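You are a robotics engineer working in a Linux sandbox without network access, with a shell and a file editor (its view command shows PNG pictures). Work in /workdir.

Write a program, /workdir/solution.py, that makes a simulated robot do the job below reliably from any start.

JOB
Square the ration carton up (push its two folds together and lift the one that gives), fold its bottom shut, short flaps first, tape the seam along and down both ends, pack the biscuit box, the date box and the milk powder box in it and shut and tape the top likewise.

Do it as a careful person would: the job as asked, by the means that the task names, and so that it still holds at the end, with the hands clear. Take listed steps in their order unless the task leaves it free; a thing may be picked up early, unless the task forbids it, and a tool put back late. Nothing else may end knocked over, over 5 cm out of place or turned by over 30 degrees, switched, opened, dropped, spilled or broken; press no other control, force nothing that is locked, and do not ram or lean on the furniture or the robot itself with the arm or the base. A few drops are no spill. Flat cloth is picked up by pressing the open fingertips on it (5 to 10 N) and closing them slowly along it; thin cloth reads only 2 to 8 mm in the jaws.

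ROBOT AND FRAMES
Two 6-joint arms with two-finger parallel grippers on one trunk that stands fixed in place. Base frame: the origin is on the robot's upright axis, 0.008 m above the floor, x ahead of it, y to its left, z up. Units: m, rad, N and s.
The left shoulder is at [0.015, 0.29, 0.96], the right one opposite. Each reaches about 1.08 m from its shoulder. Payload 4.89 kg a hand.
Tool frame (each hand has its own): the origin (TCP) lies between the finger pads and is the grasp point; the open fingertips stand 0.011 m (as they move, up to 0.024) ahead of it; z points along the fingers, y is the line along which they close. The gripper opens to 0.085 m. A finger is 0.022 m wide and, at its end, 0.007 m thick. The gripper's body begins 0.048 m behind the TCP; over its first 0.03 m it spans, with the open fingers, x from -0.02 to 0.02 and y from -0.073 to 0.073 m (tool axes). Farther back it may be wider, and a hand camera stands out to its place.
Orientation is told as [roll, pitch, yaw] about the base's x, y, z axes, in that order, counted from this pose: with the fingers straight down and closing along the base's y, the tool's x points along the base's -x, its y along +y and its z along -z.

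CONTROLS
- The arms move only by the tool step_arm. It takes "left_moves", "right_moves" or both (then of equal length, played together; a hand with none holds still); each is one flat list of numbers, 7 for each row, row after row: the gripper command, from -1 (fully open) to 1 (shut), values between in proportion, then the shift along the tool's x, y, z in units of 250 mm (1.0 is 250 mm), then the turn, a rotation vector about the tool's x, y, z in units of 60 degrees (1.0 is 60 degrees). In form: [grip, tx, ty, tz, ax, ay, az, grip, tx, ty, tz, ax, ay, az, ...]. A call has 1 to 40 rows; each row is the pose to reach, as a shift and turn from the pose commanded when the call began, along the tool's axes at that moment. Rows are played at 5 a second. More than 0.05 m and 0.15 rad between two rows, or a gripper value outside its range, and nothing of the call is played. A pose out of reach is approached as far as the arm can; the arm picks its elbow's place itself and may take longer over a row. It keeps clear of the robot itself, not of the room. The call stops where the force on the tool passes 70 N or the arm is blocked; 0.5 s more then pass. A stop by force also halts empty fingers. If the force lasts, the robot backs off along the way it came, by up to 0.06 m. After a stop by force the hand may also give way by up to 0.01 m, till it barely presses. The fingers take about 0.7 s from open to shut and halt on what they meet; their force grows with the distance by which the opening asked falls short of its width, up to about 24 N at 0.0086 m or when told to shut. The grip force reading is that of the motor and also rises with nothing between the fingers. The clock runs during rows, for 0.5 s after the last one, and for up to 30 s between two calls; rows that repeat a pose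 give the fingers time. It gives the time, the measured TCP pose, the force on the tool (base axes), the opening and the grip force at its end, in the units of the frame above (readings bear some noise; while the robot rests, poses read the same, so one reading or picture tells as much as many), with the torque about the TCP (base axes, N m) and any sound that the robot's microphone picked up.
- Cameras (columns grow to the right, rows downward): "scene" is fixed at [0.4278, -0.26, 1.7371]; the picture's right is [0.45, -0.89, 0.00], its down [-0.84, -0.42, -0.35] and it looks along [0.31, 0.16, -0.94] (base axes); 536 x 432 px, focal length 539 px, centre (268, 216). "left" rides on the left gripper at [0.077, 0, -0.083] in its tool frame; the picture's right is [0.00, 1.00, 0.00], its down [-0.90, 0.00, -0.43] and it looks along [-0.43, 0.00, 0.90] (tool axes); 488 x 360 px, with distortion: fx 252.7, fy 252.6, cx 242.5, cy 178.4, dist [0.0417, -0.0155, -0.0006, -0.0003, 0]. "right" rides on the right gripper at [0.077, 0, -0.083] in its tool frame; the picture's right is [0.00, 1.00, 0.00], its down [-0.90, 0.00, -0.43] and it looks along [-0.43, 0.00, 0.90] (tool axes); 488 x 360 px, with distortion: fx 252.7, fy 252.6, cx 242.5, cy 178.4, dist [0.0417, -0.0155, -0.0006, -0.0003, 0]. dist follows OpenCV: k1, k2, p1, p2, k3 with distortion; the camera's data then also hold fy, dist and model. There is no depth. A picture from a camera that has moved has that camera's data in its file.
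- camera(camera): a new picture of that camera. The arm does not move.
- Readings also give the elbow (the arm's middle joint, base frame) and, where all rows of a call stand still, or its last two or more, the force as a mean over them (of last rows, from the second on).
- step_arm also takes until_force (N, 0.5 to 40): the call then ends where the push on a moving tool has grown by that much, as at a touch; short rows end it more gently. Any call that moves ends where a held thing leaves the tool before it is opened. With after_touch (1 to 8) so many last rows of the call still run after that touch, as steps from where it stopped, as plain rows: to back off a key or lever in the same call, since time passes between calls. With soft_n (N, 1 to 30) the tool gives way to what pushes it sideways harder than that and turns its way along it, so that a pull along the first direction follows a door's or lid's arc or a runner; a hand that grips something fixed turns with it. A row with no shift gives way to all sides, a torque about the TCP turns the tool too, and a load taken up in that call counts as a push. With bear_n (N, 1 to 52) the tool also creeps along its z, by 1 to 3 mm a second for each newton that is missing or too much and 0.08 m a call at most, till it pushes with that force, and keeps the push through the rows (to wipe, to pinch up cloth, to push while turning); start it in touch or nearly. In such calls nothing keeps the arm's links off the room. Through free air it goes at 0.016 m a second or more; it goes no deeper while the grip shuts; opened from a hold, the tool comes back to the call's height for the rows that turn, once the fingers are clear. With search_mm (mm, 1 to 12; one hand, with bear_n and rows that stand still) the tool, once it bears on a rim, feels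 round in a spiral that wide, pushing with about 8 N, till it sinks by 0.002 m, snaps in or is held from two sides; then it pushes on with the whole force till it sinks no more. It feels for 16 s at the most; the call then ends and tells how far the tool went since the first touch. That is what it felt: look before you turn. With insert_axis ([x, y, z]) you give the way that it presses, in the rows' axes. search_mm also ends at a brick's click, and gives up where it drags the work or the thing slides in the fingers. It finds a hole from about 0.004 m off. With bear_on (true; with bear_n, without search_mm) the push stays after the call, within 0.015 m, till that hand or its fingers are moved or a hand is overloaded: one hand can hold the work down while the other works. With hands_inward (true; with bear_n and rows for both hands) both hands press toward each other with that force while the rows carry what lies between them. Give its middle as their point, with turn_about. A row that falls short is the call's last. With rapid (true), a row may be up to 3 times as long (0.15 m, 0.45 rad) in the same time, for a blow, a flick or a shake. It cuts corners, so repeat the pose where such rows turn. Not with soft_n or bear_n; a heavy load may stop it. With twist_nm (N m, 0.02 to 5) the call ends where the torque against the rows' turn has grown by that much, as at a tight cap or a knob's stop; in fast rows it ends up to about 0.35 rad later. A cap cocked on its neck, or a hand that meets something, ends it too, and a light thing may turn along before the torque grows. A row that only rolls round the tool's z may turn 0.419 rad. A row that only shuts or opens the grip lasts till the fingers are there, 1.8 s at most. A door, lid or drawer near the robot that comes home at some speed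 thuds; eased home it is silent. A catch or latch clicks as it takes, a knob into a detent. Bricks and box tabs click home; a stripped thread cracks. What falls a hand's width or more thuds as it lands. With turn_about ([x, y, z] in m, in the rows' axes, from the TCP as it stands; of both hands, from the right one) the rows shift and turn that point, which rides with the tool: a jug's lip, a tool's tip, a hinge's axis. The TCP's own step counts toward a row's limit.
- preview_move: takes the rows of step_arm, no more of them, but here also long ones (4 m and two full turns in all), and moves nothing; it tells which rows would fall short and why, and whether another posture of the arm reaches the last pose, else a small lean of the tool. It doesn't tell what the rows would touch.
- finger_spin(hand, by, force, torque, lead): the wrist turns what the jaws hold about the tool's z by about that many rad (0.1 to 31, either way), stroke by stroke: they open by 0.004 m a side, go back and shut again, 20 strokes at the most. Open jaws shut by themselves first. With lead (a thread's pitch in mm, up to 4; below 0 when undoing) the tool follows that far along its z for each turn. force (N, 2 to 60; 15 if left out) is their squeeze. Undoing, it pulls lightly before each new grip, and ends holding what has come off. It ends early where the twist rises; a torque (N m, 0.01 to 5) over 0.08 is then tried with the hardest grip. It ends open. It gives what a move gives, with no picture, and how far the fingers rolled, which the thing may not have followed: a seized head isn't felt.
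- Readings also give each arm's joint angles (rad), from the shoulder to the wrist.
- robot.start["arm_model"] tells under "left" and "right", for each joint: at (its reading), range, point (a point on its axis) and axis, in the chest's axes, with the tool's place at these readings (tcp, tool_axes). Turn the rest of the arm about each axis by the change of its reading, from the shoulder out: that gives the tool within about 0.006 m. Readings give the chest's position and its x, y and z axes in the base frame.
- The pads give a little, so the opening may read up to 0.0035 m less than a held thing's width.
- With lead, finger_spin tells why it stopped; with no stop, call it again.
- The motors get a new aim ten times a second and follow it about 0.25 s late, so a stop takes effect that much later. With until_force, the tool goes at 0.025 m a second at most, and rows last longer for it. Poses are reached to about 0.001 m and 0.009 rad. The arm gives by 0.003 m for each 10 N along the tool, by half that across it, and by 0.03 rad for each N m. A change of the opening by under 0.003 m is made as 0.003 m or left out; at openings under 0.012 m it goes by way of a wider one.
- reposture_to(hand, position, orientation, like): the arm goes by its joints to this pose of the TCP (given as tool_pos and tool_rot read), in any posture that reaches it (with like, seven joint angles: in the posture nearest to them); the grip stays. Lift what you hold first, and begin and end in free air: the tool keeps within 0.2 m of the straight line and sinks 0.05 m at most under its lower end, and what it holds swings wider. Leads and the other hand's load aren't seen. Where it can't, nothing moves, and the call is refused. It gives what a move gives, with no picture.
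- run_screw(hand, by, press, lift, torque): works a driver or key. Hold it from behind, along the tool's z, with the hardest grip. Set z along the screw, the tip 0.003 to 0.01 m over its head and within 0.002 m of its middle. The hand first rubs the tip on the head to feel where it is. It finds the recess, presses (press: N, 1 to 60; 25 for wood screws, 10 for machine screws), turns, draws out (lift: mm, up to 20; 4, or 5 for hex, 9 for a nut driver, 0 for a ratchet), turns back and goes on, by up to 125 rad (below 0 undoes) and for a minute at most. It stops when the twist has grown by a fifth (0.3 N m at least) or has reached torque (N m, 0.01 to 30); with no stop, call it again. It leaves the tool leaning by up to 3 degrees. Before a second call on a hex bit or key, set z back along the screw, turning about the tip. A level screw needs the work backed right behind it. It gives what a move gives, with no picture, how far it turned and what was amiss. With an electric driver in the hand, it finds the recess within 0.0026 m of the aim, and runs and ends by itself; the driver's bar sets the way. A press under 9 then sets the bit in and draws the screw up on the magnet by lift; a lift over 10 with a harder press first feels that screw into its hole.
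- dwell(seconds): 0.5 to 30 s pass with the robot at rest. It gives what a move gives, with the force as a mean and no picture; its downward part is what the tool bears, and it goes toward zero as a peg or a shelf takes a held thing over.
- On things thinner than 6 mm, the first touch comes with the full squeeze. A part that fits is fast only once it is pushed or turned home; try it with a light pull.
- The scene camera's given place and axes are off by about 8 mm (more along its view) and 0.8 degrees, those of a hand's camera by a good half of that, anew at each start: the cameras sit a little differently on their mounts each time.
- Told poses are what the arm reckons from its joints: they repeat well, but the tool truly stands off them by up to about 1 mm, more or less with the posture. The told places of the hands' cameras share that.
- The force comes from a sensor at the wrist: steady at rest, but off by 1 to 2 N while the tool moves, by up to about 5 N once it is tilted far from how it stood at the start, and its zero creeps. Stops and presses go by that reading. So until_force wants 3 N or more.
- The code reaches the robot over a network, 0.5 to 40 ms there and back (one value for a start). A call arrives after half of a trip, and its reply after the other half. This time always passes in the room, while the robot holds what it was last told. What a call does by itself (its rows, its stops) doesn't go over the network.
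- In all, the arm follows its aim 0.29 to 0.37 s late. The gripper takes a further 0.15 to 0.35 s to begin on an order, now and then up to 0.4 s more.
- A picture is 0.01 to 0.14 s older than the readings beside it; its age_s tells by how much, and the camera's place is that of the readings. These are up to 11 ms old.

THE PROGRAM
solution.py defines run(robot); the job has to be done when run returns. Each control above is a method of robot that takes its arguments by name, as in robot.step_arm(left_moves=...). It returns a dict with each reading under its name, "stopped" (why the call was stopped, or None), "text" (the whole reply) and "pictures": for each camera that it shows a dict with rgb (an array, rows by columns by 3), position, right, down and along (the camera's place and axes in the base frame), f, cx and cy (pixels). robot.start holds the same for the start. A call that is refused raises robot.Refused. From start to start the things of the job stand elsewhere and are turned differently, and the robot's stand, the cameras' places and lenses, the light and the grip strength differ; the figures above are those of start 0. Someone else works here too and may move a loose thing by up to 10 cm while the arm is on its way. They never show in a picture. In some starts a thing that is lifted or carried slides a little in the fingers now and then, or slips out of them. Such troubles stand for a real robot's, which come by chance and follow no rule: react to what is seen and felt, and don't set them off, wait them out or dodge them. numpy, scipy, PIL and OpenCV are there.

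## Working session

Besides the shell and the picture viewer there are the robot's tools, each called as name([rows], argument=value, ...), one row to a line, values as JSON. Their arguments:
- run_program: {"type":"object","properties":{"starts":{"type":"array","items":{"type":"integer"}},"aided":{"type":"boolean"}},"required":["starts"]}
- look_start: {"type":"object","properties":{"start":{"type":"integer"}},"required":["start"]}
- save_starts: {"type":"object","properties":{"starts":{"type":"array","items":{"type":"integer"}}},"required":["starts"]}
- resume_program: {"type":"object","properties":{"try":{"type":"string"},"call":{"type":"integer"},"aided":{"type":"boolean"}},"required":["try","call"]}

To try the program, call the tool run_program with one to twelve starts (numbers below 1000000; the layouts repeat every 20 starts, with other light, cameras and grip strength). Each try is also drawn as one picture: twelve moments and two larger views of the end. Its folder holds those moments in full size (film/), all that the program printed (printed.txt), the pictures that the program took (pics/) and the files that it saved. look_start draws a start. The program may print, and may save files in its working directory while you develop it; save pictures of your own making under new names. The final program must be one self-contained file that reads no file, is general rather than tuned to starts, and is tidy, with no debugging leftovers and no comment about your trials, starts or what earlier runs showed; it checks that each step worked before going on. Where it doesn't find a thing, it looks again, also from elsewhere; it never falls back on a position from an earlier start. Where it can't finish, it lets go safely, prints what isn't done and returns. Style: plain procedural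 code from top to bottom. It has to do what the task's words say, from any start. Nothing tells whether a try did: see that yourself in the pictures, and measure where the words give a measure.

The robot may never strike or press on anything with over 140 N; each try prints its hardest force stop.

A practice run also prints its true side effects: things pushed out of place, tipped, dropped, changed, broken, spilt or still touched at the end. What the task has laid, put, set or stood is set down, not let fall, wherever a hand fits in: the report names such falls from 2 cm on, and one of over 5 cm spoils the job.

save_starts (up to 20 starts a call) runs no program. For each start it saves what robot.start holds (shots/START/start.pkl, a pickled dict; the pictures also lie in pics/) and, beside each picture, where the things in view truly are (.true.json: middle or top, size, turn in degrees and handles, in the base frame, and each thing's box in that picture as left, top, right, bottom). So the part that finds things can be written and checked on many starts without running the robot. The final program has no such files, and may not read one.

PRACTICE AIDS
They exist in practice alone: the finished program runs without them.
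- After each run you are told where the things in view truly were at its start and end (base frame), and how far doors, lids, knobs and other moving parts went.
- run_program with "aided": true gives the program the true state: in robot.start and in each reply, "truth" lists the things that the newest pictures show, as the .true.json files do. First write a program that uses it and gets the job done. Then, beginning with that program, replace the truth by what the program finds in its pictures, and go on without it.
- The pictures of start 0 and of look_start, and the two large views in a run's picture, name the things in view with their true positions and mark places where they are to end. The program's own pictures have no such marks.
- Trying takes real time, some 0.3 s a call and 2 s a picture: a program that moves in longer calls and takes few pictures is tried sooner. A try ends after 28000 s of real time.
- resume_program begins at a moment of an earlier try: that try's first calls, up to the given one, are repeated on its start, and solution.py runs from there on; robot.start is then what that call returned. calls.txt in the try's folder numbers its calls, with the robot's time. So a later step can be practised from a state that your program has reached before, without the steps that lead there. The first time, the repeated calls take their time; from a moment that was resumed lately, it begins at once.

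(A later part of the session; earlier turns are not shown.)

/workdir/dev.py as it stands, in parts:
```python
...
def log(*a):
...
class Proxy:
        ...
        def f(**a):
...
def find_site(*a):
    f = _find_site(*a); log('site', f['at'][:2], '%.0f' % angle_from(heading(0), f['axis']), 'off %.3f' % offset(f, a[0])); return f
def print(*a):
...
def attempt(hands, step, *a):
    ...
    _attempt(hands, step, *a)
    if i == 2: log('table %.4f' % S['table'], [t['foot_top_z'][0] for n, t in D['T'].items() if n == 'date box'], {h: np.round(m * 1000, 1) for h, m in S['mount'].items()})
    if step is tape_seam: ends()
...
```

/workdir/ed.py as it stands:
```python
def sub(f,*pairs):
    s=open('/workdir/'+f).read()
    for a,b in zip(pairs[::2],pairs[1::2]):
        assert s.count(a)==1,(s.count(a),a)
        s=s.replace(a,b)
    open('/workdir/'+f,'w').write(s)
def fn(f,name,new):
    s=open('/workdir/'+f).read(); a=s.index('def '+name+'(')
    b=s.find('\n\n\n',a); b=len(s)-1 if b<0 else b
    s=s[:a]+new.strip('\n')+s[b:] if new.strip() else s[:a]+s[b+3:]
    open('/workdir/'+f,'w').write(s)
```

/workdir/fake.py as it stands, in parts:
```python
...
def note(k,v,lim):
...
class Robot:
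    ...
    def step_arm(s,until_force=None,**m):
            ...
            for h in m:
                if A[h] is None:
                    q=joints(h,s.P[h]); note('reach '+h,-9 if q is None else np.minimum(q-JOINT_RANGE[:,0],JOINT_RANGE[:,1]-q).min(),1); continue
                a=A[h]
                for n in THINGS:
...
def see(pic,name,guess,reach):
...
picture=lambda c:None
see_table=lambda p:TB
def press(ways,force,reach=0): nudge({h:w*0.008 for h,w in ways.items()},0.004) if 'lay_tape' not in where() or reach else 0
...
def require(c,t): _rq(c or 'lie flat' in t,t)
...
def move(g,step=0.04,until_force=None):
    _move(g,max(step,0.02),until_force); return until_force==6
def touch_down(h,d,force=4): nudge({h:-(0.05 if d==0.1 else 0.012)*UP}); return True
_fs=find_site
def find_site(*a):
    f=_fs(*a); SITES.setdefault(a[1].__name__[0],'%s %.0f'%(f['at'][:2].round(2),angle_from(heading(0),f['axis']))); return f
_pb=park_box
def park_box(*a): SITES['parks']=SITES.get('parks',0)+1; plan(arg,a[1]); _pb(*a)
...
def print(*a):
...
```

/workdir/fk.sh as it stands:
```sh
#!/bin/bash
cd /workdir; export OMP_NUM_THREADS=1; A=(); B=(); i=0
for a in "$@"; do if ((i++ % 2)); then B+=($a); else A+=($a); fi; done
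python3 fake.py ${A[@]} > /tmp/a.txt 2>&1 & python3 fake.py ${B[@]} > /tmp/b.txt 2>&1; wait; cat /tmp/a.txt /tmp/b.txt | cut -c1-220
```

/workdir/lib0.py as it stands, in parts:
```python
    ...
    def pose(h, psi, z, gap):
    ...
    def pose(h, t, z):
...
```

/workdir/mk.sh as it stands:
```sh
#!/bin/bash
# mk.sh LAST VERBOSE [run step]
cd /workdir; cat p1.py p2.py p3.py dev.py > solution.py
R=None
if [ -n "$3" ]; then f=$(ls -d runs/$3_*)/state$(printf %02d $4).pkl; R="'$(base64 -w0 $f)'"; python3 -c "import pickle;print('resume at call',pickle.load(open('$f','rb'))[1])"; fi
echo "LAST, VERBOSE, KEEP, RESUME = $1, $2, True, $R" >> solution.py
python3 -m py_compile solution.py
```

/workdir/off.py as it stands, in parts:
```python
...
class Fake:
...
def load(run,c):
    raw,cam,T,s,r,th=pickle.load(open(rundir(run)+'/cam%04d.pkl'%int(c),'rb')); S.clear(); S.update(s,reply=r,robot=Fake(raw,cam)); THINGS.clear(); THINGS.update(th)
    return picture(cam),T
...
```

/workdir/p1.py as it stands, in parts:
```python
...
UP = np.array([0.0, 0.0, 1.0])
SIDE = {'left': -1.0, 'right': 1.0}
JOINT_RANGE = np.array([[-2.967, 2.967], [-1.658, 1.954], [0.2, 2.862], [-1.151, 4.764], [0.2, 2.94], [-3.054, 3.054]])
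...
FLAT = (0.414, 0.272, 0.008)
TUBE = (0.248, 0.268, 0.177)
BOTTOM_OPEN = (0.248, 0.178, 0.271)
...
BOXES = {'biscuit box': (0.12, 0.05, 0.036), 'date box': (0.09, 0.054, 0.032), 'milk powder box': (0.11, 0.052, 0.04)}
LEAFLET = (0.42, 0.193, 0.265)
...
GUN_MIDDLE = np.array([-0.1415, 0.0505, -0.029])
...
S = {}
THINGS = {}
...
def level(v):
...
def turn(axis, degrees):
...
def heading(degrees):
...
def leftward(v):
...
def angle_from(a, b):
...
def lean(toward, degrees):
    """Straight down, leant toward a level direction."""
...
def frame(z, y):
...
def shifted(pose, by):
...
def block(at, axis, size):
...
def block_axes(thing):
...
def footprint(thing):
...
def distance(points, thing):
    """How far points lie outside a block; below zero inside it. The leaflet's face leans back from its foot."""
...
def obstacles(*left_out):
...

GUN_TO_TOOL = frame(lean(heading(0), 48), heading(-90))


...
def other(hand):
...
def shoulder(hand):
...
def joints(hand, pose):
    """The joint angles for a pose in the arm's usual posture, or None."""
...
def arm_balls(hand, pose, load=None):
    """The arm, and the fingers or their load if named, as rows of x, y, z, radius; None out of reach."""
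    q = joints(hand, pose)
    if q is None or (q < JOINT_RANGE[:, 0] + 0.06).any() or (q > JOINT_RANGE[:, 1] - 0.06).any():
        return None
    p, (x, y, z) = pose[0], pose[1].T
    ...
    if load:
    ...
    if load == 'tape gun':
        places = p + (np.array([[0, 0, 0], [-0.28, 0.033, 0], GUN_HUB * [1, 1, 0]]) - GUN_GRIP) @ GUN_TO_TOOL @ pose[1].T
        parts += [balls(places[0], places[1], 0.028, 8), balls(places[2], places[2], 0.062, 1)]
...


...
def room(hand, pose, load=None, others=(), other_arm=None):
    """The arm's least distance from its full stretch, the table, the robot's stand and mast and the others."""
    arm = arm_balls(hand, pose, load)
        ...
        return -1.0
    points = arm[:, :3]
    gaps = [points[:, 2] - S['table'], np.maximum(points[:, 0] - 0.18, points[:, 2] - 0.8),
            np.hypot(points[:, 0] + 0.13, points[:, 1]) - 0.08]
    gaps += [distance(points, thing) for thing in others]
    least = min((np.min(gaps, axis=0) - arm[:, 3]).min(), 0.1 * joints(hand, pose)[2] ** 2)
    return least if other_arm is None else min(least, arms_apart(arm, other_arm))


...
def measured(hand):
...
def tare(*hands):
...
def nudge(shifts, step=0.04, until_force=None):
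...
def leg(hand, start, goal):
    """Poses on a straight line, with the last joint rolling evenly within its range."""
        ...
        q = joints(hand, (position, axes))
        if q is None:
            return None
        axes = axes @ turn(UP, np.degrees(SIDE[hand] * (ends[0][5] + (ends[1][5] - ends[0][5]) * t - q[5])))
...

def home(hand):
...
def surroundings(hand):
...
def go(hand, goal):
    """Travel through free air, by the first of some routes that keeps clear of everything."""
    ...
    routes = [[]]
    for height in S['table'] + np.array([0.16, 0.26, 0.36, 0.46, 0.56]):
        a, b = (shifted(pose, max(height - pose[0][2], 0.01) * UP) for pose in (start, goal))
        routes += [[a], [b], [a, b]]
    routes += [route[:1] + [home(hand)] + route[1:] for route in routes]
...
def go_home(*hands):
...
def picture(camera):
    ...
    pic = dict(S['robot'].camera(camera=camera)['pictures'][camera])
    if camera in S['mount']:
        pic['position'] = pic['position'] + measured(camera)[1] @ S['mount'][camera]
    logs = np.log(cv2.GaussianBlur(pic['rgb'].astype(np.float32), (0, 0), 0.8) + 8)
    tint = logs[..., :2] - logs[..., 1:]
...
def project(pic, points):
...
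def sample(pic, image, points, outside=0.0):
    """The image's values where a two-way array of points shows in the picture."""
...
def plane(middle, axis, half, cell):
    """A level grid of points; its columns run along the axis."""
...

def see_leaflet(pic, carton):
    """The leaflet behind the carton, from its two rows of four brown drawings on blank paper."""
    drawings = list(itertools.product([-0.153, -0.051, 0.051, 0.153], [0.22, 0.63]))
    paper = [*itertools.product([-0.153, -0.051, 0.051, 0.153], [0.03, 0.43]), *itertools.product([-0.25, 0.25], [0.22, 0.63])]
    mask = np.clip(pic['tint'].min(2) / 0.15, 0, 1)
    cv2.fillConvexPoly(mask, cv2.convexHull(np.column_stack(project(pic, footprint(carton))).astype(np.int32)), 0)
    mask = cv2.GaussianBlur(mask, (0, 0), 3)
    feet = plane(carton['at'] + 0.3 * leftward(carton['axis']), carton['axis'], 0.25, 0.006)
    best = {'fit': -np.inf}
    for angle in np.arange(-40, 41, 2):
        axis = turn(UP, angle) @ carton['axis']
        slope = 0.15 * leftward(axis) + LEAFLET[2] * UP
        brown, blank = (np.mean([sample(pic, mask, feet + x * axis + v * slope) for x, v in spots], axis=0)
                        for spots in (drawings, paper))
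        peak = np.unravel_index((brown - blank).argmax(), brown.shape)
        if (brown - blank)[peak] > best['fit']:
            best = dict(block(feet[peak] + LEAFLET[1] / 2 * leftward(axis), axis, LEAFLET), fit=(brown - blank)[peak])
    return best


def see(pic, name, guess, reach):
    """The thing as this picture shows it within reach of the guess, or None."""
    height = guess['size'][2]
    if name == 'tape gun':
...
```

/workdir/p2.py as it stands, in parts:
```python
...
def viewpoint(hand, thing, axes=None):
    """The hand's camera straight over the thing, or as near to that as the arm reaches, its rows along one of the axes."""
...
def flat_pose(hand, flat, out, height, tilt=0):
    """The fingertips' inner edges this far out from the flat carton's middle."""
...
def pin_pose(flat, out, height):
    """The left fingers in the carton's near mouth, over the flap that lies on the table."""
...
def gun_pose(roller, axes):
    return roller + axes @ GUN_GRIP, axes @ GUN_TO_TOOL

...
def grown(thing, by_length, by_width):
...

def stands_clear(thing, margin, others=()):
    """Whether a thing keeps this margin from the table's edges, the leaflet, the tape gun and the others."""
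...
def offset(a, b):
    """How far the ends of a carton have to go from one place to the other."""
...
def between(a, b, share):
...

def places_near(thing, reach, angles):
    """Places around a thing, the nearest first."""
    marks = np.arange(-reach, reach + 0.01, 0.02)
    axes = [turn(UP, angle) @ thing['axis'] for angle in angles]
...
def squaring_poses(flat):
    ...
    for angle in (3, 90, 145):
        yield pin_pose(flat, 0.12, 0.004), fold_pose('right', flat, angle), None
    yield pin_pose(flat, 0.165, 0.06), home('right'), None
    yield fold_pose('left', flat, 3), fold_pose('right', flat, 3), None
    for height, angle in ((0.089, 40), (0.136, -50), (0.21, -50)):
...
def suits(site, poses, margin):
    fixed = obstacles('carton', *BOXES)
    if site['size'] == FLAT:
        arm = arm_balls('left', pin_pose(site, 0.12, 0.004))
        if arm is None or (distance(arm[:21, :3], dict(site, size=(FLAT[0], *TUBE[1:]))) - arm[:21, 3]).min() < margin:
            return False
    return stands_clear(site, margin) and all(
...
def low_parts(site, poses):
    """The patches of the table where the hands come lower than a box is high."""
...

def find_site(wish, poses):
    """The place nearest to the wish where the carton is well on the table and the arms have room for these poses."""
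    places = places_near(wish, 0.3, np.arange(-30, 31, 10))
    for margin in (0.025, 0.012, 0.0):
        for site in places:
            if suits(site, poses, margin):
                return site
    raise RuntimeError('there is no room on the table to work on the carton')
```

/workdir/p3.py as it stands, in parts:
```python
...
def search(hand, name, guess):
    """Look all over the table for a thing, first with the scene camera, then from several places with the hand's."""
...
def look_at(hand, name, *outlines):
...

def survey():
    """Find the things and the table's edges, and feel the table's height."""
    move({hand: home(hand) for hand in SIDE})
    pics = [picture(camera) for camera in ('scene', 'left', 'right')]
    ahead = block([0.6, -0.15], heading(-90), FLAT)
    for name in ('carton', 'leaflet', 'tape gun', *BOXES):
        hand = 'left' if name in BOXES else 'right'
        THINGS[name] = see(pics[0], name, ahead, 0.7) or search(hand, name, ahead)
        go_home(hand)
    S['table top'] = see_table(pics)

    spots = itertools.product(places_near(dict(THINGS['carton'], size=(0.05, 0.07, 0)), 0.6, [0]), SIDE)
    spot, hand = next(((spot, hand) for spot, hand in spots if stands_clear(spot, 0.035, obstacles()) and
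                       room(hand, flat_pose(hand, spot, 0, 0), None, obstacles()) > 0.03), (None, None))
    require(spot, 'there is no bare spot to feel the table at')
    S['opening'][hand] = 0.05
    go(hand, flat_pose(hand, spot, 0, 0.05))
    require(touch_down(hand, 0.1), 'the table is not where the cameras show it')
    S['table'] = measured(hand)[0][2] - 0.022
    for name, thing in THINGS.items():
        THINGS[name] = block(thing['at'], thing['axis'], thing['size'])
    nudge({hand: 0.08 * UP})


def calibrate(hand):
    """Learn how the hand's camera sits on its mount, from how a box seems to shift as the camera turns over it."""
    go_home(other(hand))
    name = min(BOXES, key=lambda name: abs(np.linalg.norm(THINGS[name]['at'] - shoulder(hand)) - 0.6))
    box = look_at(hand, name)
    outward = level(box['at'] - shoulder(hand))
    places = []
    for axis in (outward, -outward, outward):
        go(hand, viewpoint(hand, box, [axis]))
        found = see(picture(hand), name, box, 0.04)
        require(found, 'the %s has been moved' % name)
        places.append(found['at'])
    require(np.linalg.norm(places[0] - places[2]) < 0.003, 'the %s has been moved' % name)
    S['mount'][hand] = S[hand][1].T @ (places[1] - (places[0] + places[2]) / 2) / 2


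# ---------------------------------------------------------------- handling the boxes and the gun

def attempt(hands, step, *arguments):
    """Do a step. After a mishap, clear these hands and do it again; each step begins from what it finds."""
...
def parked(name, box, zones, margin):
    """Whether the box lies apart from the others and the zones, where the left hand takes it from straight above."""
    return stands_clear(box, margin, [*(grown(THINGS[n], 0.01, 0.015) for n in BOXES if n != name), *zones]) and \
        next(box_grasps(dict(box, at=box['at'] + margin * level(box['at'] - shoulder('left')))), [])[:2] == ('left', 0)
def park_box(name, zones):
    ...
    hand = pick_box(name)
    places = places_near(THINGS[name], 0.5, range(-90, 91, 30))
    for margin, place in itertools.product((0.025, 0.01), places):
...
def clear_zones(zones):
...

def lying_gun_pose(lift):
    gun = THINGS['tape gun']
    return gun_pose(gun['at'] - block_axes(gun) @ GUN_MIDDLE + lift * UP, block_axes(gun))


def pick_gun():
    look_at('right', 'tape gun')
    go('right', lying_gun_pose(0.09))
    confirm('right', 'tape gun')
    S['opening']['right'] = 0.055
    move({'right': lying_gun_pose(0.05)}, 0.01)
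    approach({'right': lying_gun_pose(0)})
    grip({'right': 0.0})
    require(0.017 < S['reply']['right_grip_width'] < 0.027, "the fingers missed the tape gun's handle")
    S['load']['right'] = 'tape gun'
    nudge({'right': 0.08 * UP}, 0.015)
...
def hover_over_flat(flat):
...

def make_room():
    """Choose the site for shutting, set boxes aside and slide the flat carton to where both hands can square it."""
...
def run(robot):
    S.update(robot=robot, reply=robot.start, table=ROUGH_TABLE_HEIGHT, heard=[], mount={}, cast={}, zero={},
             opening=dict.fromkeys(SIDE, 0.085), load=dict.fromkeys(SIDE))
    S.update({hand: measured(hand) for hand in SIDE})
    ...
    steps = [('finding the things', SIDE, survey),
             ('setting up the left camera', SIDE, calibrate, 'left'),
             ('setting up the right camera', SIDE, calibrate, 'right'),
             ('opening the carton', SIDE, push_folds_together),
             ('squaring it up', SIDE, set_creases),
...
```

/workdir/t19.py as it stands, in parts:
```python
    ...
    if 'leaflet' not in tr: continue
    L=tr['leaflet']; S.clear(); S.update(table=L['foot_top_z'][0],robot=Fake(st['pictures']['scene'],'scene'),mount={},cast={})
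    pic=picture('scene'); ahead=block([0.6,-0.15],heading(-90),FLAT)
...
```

View /workdir/v/a.png

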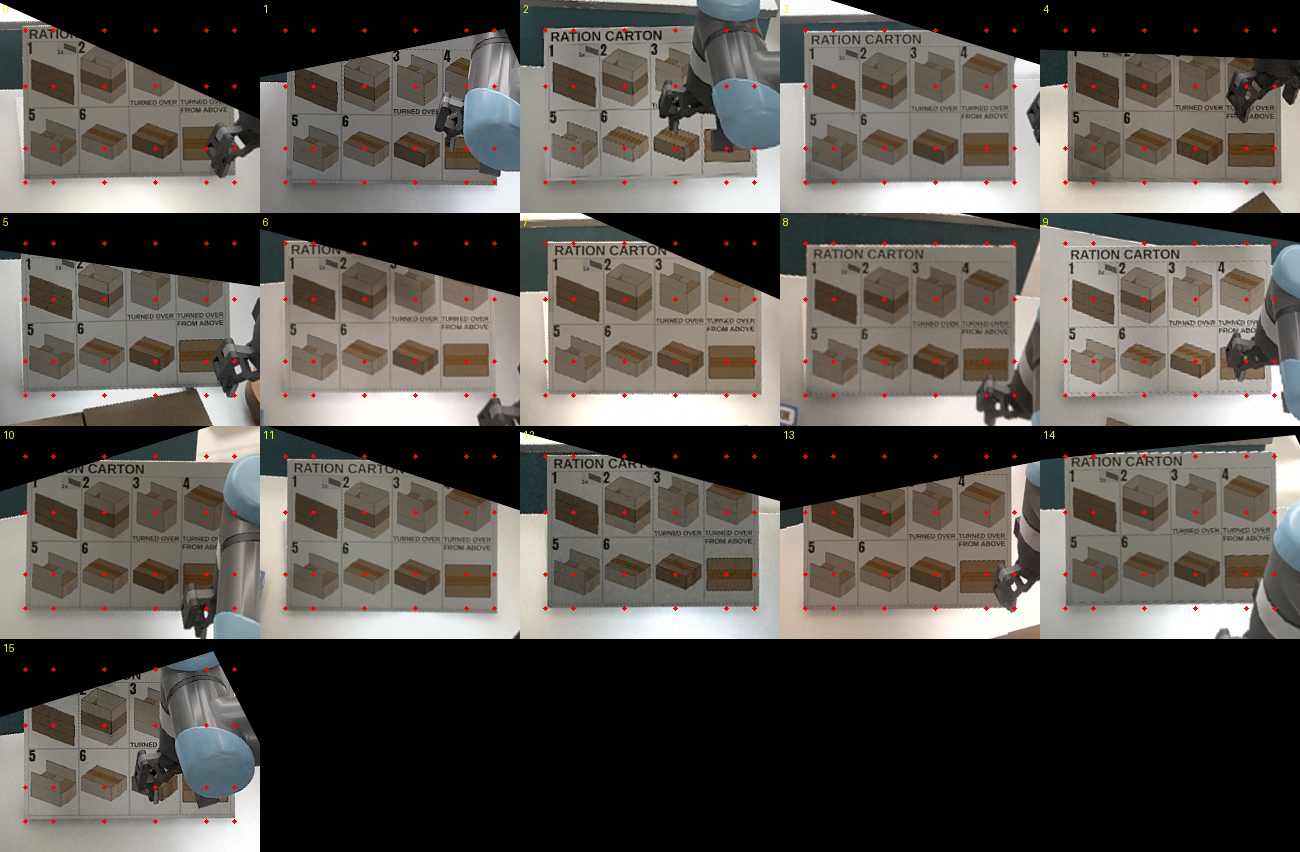

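```bash
cd /workdir && cat > e.py <<'E'
from ed import *
fn('p1.py','see_leaflet','''
def see_leaflet(pic, carton):
    """The leaflet behind the carton, from its two rows of four brown drawings on blank paper."""
    columns, lines = np.array([-0.153, -0.051, 0.051, 0.153]), np.array([0.22, 0.635])
    drawings = [*itertools.product([*(columns - 0.028), *(columns + 0.028)], lines),
                *itertools.product(columns, [*(lines - 0.075), *(lines + 0.075)])]
    paper = [*itertools.product(columns, [0.04, 0.42, 0.85]), *itertools.product([-0.25, -0.21, -0.102, 0, 0.102, 0.21, 0.25], lines)]
    mask = np.clip(pic['tint'].min(2) / 0.15, 0, 1)
    cv2.fillConvexPoly(mask, cv2.convexHull(np.column_stack(project(pic, footprint(carton))).astype(np.int32)), 0)
    mask = cv2.GaussianBlur(mask, (0, 0), 2)
    feet = plane(carton['at'] + 0.3 * leftward(carton['axis']), carton['axis'], 0.25, 0.005)
    best = {'fit': -np.inf}
    for angle in np.arange(-40, 41, 1.5):
        axis = turn(UP, angle) @ carton['axis']
        slope = 0.15 * leftward(axis) + LEAFLET[2] * UP
        brown, blank = (np.mean([sample(pic, mask, feet + x * axis + v * slope) for x, v in spots], axis=0)
                        for spots in (drawings, paper))
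        fit = 1.3 * (brown - blank)
        if fit.max() > best['fit']:
            foot = feet[np.unravel_index(fit.argmax(), fit.shape)]
            best = dict(block(foot + LEAFLET[1] / 2 * leftward(axis), axis, LEAFLET), fit=fit.max())
    return best
''')
sub('p1.py','''    if camera in S['mount']:
        pic['position'] = pic['position'] + measured(camera)[1] @ S['mount'][camera]
''','''    pic['position'] = pic['position'] + (measured(camera)[1] if camera in SIDE else np.eye(3)) @ S['mount'][camera]
''',
'''GUN_TO_TOOL = frame(lean(heading(0), 48), heading(-90))
''','''def gun_hold():
    """The tool's axes in those of the gun that it holds."""
    return frame(lean(heading(0), S['slant']), heading(-90))
''',"@ GUN_TO_TOOL @","@ gun_hold() @",
"""    if q is None or (q < JOINT_RANGE[:, 0] + 0.06).any() or (q > JOINT_RANGE[:, 1] - 0.06).any():
""","""    if q is None:
""",
'''    """The arm's least distance from its full stretch, the table, the robot's stand and mast and the others."""''',
'''    """The arm's least distance from its joints' limits, the table, the robot's stand and mast and the others."""''',
"""    points = arm[:, :3]
    gaps =""","""    points, q = arm[:, :3], joints(hand, pose)
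    gaps =""",
"0.1 * joints(hand, pose)[2] ** 2)","0.1 * q[2] ** 2, 0.3 * min(*(q - JOINT_RANGE[:, 0]), *(JOINT_RANGE[:, 1] - q)))")
sub('p2.py',"axes @ GUN_TO_TOOL","axes @ gun_hold()")
fn('p2.py','stands_clear','''
def clearances(thing, others=(), overhang=0.0):
    """How far a thing stands from the table's edges, the leaflet, the tape gun and each of the others."""
    points = footprint(thing)
    yield overhang - distance(points, S['table top']).max()
    for neighbour in (THINGS['leaflet'], grown(THINGS['tape gun'], 0.02, 0.02), *others):
        yield distance(points, neighbour).min()


def exceed(gaps, margin):
    return all(gap > margin for gap in gaps)
''')
fn('p2.py','suits','''
def site_gaps(site, poses):
    """The gaps that are left around the carton and the arms at a site."""
    fixed = obstacles('carton', *BOXES)
    yield from clearances(site, overhang=0.01)
    for left, right, load in poses(site):
        yield room('left', left, None, fixed)
        yield room('right', right, load, fixed, arm_balls('left', left))
    if site['size'] == FLAT:
        links = arm_balls('left', pin_pose(site, 0.165, 0.06))[:21]
        yield (distance(links[:, :3], dict(site, size=(FLAT[0], *TUBE[1:]))) - links[:, 3]).min() - 0.01
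''')
fn('p2.py','find_site','''
def find_site(wish, poses):
    """The place nearest to the wish that leaves ample room for these poses, or else the one that leaves most."""
    best, margin = wish, -0.03
    for step, reach, angles in ((0.02, 0.3, range(-30, 31, 10)), (0.005, 0.03, range(-8, 9, 2))):
        for site in places_near(best, step, reach, angles):
            if exceed(site_gaps(site, poses), margin + 0.001):
                best, margin = site, min(site_gaps(site, poses))
                if margin > 0.022:
                    return best
    require(margin > -0.005, 'there is no room on the table to work on the carton')
    return best
''')
sub('p2.py',"def places_near(thing, reach, angles):","def places_near(thing, step, reach, angles):","np.arange(-reach, reach + 0.01, 0.02)","np.arange(-reach, reach + step / 2, step)",
"""    if site['size'] == FLAT:
        links = arm_balls('left', pin_pose(site, 0.165, 0.06))[:21]
        yield (distance(links[:, :3], dict(site, size=(FLAT[0], *TUBE[1:]))) - links[:, 3]).min() - 0.01
""","""    if site['size'] == FLAT:
        links = arm_balls('left', pin_pose(site, 0.12, 0.004))[:21]
        yield (distance(links[:, :3], dict(site, size=(FLAT[0], *TUBE[1:]))) - links[:, 3]).min()
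""",
"    yield pin_pose(flat, 0.165, 0.06), home('right'), None\n","    yield pin_pose(flat, 0.14, 0.033), home('right'), None\n    yield pin_pose(flat, 0.165, 0.06), home('right'), None\n")
fn('p3.py','survey','''
def survey():
    """Find the things and the table's edges."""
    move({hand: home(hand) for hand in SIDE})
    pics = [picture(camera) for camera in ('scene', 'left', 'right')]
    ahead = block([0.6, -0.15], heading(-90), FLAT)
    for name in ('carton', 'leaflet', 'tape gun', *BOXES):
        hand = 'left' if name in BOXES else 'right'
        THINGS[name] = see(pics[0], name, ahead, 0.7) or search(hand, name, ahead)
        go_home(hand)
    S['table top'] = see_table(pics)


def feel_table():
    """Touch a bare spot of the table to learn its height."""
    spots = itertools.product(places_near(dict(THINGS['carton'], size=(0.05, 0.07, 0)), 0.02, 0.6, [0]), SIDE)
    spot, hand = next(((spot, hand) for spot, hand in spots if exceed(clearances(spot, obstacles()), 0.04) and
                       room(hand, flat_pose(hand, spot, 0, 0), None, obstacles()) > 0.03), (None, None))
    require(spot, 'there is no bare spot to feel the table at')
    S['opening'][hand] = 0.05
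    go(hand, flat_pose(hand, spot, 0, 0.06))
    require(touch_down(hand, 0.11) and S[hand][0][2] < S['table'] + 0.047, 'the table is not where the cameras show it')
    S['table'] = measured(hand)[0][2] - 0.022
    for name, thing in THINGS.items():
        THINGS[name] = block(thing['at'], thing['axis'], thing['size'])
    nudge({hand: 0.08 * UP})
''')
fn('p3.py','calibrate','''
def calibrate(hand):
    """Learn how the cameras sit on their mounts, from how a box seems to shift as the hand's camera turns over it."""
    go_home(other(hand))
    name = min(BOXES, key=lambda name: abs(np.linalg.norm(THINGS[name]['at'] - shoulder(hand)) - 0.6))
    box = look_at(hand, name)
    outward = level(box['at'] - shoulder(hand))
    sights = []
    for axis in (outward, -outward, outward):
        go(hand, viewpoint(hand, box, [axis]))
        sights.append(see(picture(hand), name, box, 0.04))
    require(all(sights) and np.linalg.norm(sights[0]['at'] - sights[2]['at']) < 0.003, 'the %s has been moved' % name)
    place = (sights[1]['at'] + sights[2]['at']) / 2
    S['mount'][hand] = S[hand][1].T @ (place - sights[2]['at'])
    go_home(hand)
    from_scene = see(picture('scene'), name, box, 0.04)
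    if from_scene:
        S['mount']['scene'] = S['mount']['scene'] + place - from_scene['at']
''')
sub('p3.py',"places_near(THINGS[name], 0.5, range(-90, 91, 30))","places_near(THINGS[name], 0.02, 0.5, range(-90, 91, 30))",
"stands_clear(box, margin, [*(grown(THINGS[n], 0.01, 0.015) for n in BOXES if n != name), *zones])","exceed(clearances(box, [*(grown(THINGS[n], 0.01, 0.015) for n in BOXES if n != name), *zones]), margin)",
"mount={}, cast={}, zero={},\n             opening=","cast={}, zero={}, slant=48,\n             mount=dict.fromkeys(['scene', *SIDE], np.zeros(3)), opening=",
"""             ('setting up the left camera',""","""             ('feeling the table', SIDE, feel_table),
             ('setting up the left camera',""",
"""             ('opening the carton', SIDE""","""             ('measuring the things', SIDE, survey),
             ('choosing where to work', SIDE, choose_sites),
             ('opening the carton', SIDE""")
fn('p3.py','lying_gun_pose','''
def lying_gun_pose(lift):
    gun = THINGS['tape gun']
    position, axes = gun_pose(gun['at'] - block_axes(gun) @ GUN_MIDDLE + lift * UP, block_axes(gun))
    return position, turn(UP, S['swivel']) @ axes


def look_at_gun():
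    """Find the gun, and the firmest hold on its handle that the arm reaches: well slanted, and square to it."""
    look_at('right', 'tape gun')
    for S['slant'], S['swivel'] in itertools.product(range(48, 0, -4), (0, 4, -4, 8, -8)):
        if all(room('right', lying_gun_pose(lift)) > 0.012 for lift in (0, 0.05, 0.09)):
            return
    raise RuntimeError('the tape gun is out of reach')
''')
sub('p3.py',"def pick_gun():\n    look_at('right', 'tape gun')","def pick_gun():\n    look_at_gun()")
fn('p3.py','make_room','''
def choose_sites():
    """Choose where to square the carton and where to shut it."""
    look_at_gun()
    S['squaring site'] = find_site(look_at('right', 'carton'), squaring_poses)
    S['site'] = find_site(block([0.53, 0.03], heading(160), BOTTOM_OPEN), closing_poses)


def make_room():
    """Set boxes aside and slide the flat carton to where both hands can square it."""
    goal = S['squaring site']
    for tolerance in (0.008, 0.012, 0.016, 0.02, 0.03):
        go_home('left')
        flat = look_at('right', 'carton')
        clear_zones([between(flat, goal, 0.3), between(flat, goal, 0.6), grown(goal, 0.05, 0.01), grown(S['site'], 0.04, 0.04),
                     *low_parts(goal, squaring_poses), *low_parts(S['site'], closing_poses)])
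        if offset(flat, goal) < tolerance:
            return flat
        hover_over_flat(flat)
        nudge({hand: -0.12 * UP for hand in SIDE}, 0.02)
        tare(*SIDE)
        for hand in SIDE:
            press({hand: -UP}, 10)
        carry(goal['at'] - flat['at'], angle_from(flat['axis'], goal['axis']))
        nudge({hand: 0.05 * UP for hand in SIDE}, 0.01)
        THINGS['carton'] = goal
    raise RuntimeError('the flat carton does not slide to its place')
''')
sub('dev.py',"if i == 2: log('table","if i == 3: log('table","'off %.3f' % offset(f, a[0]))","'off %.3f margin %.3f' % (offset(f, a[0]), min(site_gaps(f, a[1]))), S['slant'], S['swivel'])")
sub('fake.py',"'%s %.0f'%(f['at'][:2].round(2),angle_from(heading(0),f['axis']))); return f","'%s %.0f m%.3f'%(f['at'][:2].round(2),angle_from(heading(0),f['axis']),min(site_gaps(f,a[1])))); SITES['gun']=S['slant'],S['swivel']; return f",
"""                if A[h] is None:
                    q=joints(h,s.P[h]); note('reach '+h,-9 if q is None else np.minimum(q-JOINT_RANGE[:,0],JOINT_RANGE[:,1]-q).min(),1); continue
""","""                q=joints(h,s.P[h]); note('reach '+h,-9 if q is None else np.minimum(q-JOINT_RANGE[:,0],JOINT_RANGE[:,1]-q).min(),0.02)
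                if q is None: continue
""","(0.05 if d==0.1 else","(0.06 if d==0.11 else")
sub('t19.py',"mount={}","mount={'scene':np.zeros(3)}")
sub('off.py',"S.update(s,reply=r,robot=Fake(raw,cam));","S.update(s,reply=r,robot=Fake(raw,cam)); S['mount'].setdefault(cam,np.zeros(3));")
E
python3 e.py; time python3 t19.py;  ./fk.sh $(seq 0 18)
```

```text
1 [0.42, 0.193, 0.265] [-4.  2.] [ -4. -14.] 1.5 0.74
3 [0.42, 0.193, 0.265] [-1. 25.] [-3. 23.] 2.0 0.78
4 [0.42, 0.193, 0.265] [ 0. 22.] [-0. 13.] 0.0 0.62
5 [0.42, 0.193, 0.265] [-0. -5.] [ 1. -7.] 2.0 0.89
7 [0.42, 0.193, 0.265] [11.  6.] [ 4. -0.] 2.5 0.84
8 [0.42, 0.193, 0.265] [-4. 19.] [4. 5.] 2.0 0.9
9 [0.42, 0.193, 0.265] [-10.   8.] [-10.  -2.] 0.0 0.92
11 [0.42, 0.193, 0.265] [20. 15.] [10. 10.] 1.0 0.84
12 [0.42, 0.193, 0.265] [-27.  15.] [-28.  11.] 2.0 0.85
13 [0.42, 0.193, 0.265] [-13.   3.] [-8.  1.] 1.5 0.78
14 [0.42, 0.193, 0.265] [-14.  12.] [-14.  14.] 1.0 0.84
15 [0.42, 0.193, 0.265] [ 2. -5.] [-0. -0.] 0.0 0.89
16 [0.42, 0.193, 0.265] [ 4. 10.] [-3.  1.] 0.5 0.79
17 [0.42, 0.193, 0.265] [-9.  9.] [0. 5.] 2.0 0.88
18 [0.42, 0.193, 0.265] [6. 6.] [ 4. -7.] 1.0 0.84
19 [0.42, 0.193, 0.265] [ -3. -17.] [ -3. -17.] -2.5 0.56
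0 {'s': '[ 0.69 -0.11] -78 m0.012', 'gun': (48, 0), 'c': '[0.53 0.03] 160 m0.026', 'parks': 3} t=856 cpu=11
2 {'s': '[ 0.68 -0.13] -79 m0.012', 'gun': (48, 0), 'c': '[0.53 0.03] 160 m0.026', 'parks': 3} t=862 cpu=7
4 {'s': '[ 0.49 -0.13] -84 m0.012', 'gun': (48, 0), 'c': '[ 0.49 -0.03] 160 m0.023', 'parks': 2} t=810 cpu=8
6 {'s': '[ 0.71 -0.18] -84 m0.011', 'gun': (48, 0), 'c': '[ 0.65 -0.05] 170 m0.026', 'parks': 2} t=878 cpu=9
8 {'s': '[ 0.61 -0.27] -87 m0.012', 'gun': (48, 0), 'c': '[0.53 0.03] 160 m0.025', 'parks': 3} t=835 cpu=7 
      leaflet (0.001, 'tape_seam:1239/put_gun_back:975')
10 {'s': '[ 0.58 -0.24] -88 m0.012', 'gun': (48, 0), 'c': '[0.55 0.03] 160 m0.026', 'parks': 3} t=807 cpu=7
12 {'s': '[ 0.55 -0.18] -86 m0.012', 'gun': (48, 0), 'c': '[0.51 0.03] 160 m0.023', 'parks': 3} t=827 cpu=10
14 {'s': '[ 0.54 -0.28] -96 m0.011', 'gun': (48, 0), 'c': '[0.53 0.03] 160 m0.026', 'parks': 3} t=797 cpu=7
16 {'s': '[ 0.48 -0.17] -84 m0.012', 'gun': (48, 0), 'c': '[ 0.51 -0.01] 160 m0.023', 'parks': 2} t=814 cpu=9
18 {'s': '[ 0.49 -0.1 ] -90 m0.012', 'gun': (48, -8), 'c': '[0.53 0.03] 160 m0.026', 'parks': 2} t=794 cpu=7 
      stand (0.004, 'tape_seam:1239/put_gun_back:975')
   !! no clear way for the left hand [('pack', 1264), ('set_box_down', 908), ('go', 363), ('require', 49), ('require', 213)]
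1 {'s': '[ 0.5  -0.25] -100 m0.012', 'gun': (48, -8), 'c': '[0.53 0.03] 160 m0.026', 'parks': 3} t=661 cpu=11 
      leaflet (0.001, 'push_folds_together:1031/make_room:1014/clear_zones:942/park_box:929/set_box_down:909')
3 {'s': '[ 0.54 -0.19] -82 m0.012', 'gun': (48, 0), 'c': '[0.53 0.03] 160 m0.026', 'parks': 2} t=782 cpu=7
5 {'s': '[ 0.47 -0.16] -86 m0.011', 'gun': (48, 0), 'c': '[0.51 0.03] 150 m0.025', 'parks': 3} t=850 cpu=8 
      leaflet (0.003, 'tip_carton:1114/tip_over:1094/carry:988')
7 {'s': '[ 0.49 -0.12] -93 m0.012', 'gun': (28, -4), 'c': '[0.53 0.03] 160 m0.026', 'parks': 2} t=821 cpu=7
9 {'s': '[ 0.64 -0.15] -102 m0.012', 'gun': (48, 0), 'c': '[0.57 0.03] 160 m0.026', 'parks': 3} t=842 cpu=7
11 {'s': '[ 0.73 -0.19] -89 m0.012', 'gun': (48, -4), 'c': '[ 0.68 -0.13] 172 m0.021', 'parks': 3} t=866 cpu=36
13 {'s': '[0.46 0.05] -102 m0.012', 'gun': (48, 0), 'c': '[ 0.44 -0.03] 138 m0.009', 'parks': 3} t=859 cpu=18 
      leaflet (0.001, 'tip_carton:1114/tip_over:1095')
15 {'s': '[ 0.5 -0.2] -88 m0.012', 'gun': (48, 0), 'c': '[ 0.49 -0.03] 160 m0.024', 'parks': 2} t=803 cpu=8
17 {'s': '[ 0.49 -0.26] -99 m0.012', 'gun': (48, 0), 'c': '[0.53 0.03] 160 m0.026', 'parks': 3} t=822 cpu=8
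real	0m37.475s
user	0m35.765s
sys	0m0.306s
```

```bash
cd /workdir && cat > e.py <<'E'
from ed import *
sub('fake.py',"_pb=park_box","""_go=go
def go(h,goal):
    try: _go(h,goal)
    except RuntimeError:
        a=surroundings(h); builtins.print('   go',h,S[h][0],goal[0],joints(h,S[h]),joints(h,goal),room(h,S[h],*a),room(h,goal,*a),[leg(h,S[h],shifted(S[h],z*UP)) is not None for z in (0.05,0.1,0.2)]); raise
_pb=park_box""")
E
python3 e.py; ./fk.sh 1; python3 - <<'E'
from ed import *
sub('p2.py',"yield pin_pose(flat, 0.12, 0.004), fold","yield pin_pose(flat, 0.12, 0.02), fold")
E
```

```text
   go left [ 0.739 -0.168  0.824] [0.486 0.027 0.992] [0.565 1.216 0.461 1.677 1.571 0.983] [ 0.512  0.233  1.702  1.935  1.571 -1.408] 0.02128863776785754 0.03 [True, True, False]
   !! no clear way for the left hand [('pack', 1264), ('set_box_down', 908), ('go', 65), ('go', 363), ('require', 49), ('require', 213)]
1 {'s': '[ 0.5  -0.25] -100 m0.012', 'gun': (48, -8), 'c': '[0.53 0.03] 160 m0.026', 'parks': 3} t=661 cpu=12 
      leaflet (0.001, 'push_folds_together:1031/make_room:1014/clear_zones:942/park_box:929/set_box_down:909')
```

```bash
cd /workdir && cat > e.py <<'E'
from ed import *
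sub('p1.py',"""    for height in S['table'] + np.array([0.16, 0.26, 0.36, 0.46, 0.56]):
        a, b = (shifted(pose, max(height - pose[0][2], 0.01) * UP) for pose in (start, goal))
""","""    for back, height in itertools.product((0, 0.06), S['table'] + np.array([0.16, 0.26, 0.36, 0.46, 0.56])):
        a, b = (shifted(pose, max(height - pose[0][2], 0.01) * UP + back * level(shoulder(hand) - pose[0])) for pose in (start, goal))
""")
E
python3 e.py; ./fk.sh 0 1 2 4 6 11 13 18 1:1 13:1 11:1 13:2; ./mk.sh 99 1
```

```text
0 {'s': '[ 0.69 -0.09] -78 m0.025', 'gun': (48, 0), 'c': '[0.53 0.03] 160 m0.026', 'parks': 3} t=847 cpu=10
2 {'s': '[ 0.66 -0.09] -79 m0.024', 'gun': (48, 0), 'c': '[0.53 0.03] 160 m0.026', 'parks': 3} t=857 cpu=7
6 {'s': '[ 0.71 -0.16] -84 m0.028', 'gun': (48, 0), 'c': '[ 0.65 -0.05] 170 m0.026', 'parks': 2} t=871 cpu=8
13 {'s': '[0.46 0.05] -106 m0.020', 'gun': (48, 0), 'c': '[ 0.44 -0.03] 138 m0.009', 'parks': 3} t=854 cpu=18 
      leaflet (0.001, 'tip_carton:1114/tip_over:1095')
1:1 {'s': '[ 0.51 -0.25] -99 m0.026', 'gun': (48, -8), 'c': '[0.53 0.03] 160 m0.026', 'parks': 3} t=865 cpu=12
11:1 {'s': '[ 0.71 -0.21] -92 m0.023', 'gun': (48, 0), 'c': '[ 0.68 -0.13] 172 m0.021', 'parks': 3} t=845 cpu=29 
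      stand (0.004, 'tape_seam:1239/put_gun_back:975')
1 {'s': '[ 0.5  -0.25] -100 m0.024', 'gun': (48, -8), 'c': '[0.53 0.03] 160 m0.026', 'parks': 3} t=865 cpu=11 
      leaflet (0.001, 'push_folds_together:1031/make_room:1014/clear_zones:942/park_box:929/set_box_down:909')
4 {'s': '[ 0.51 -0.09] -84 m0.023', 'gun': (48, 0), 'c': '[ 0.49 -0.03] 160 m0.023', 'parks': 3} t=825 cpu=7
11 {'s': '[ 0.71 -0.21] -93 m0.021', 'gun': (48, -4), 'c': '[ 0.68 -0.13] 172 m0.021', 'parks': 3} t=860 cpu=31
18 {'s': '[ 0.49 -0.08] -90 m0.028', 'gun': (48, -8), 'c': '[0.53 0.03] 160 m0.026', 'parks': 2} t=794 cpu=6 
      stand (0.004, 'tape_seam:1239/put_gun_back:975')
13:1 {'s': '[0.46 0.06] -105 m0.022', 'gun': (48, 0), 'c': '[ 0.45 -0.04] 138 m0.010', 'parks': 3} t=852 cpu=16 
      leaflet (-0.014, 'tip_carton:1110/tip_over:1095')
   go right [0.211 0.008 1.206] [ 0.372 -0.674  0.832] [ 0.762 -0.565  2.244  2.56   1.271 -1.048] [-1.542  0.136  2.562  2.361  0.788  1.11 ] 0.08063240768757753 0.02699999999999997 [True, True, True]
   !! no clear way for the right hand [('tape_seam', 1239), ('put_gun_back', 974), ('go', 65), ('go', 363), ('require', 49), ('require', 213)]
13:2 {'s': '[0.46 0.04] -104 m0.021', 'gun': (48, 0), 'c': '[0.46 0.05] -172 m0.007', 'parks': 3} t=484 cpu=19
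```

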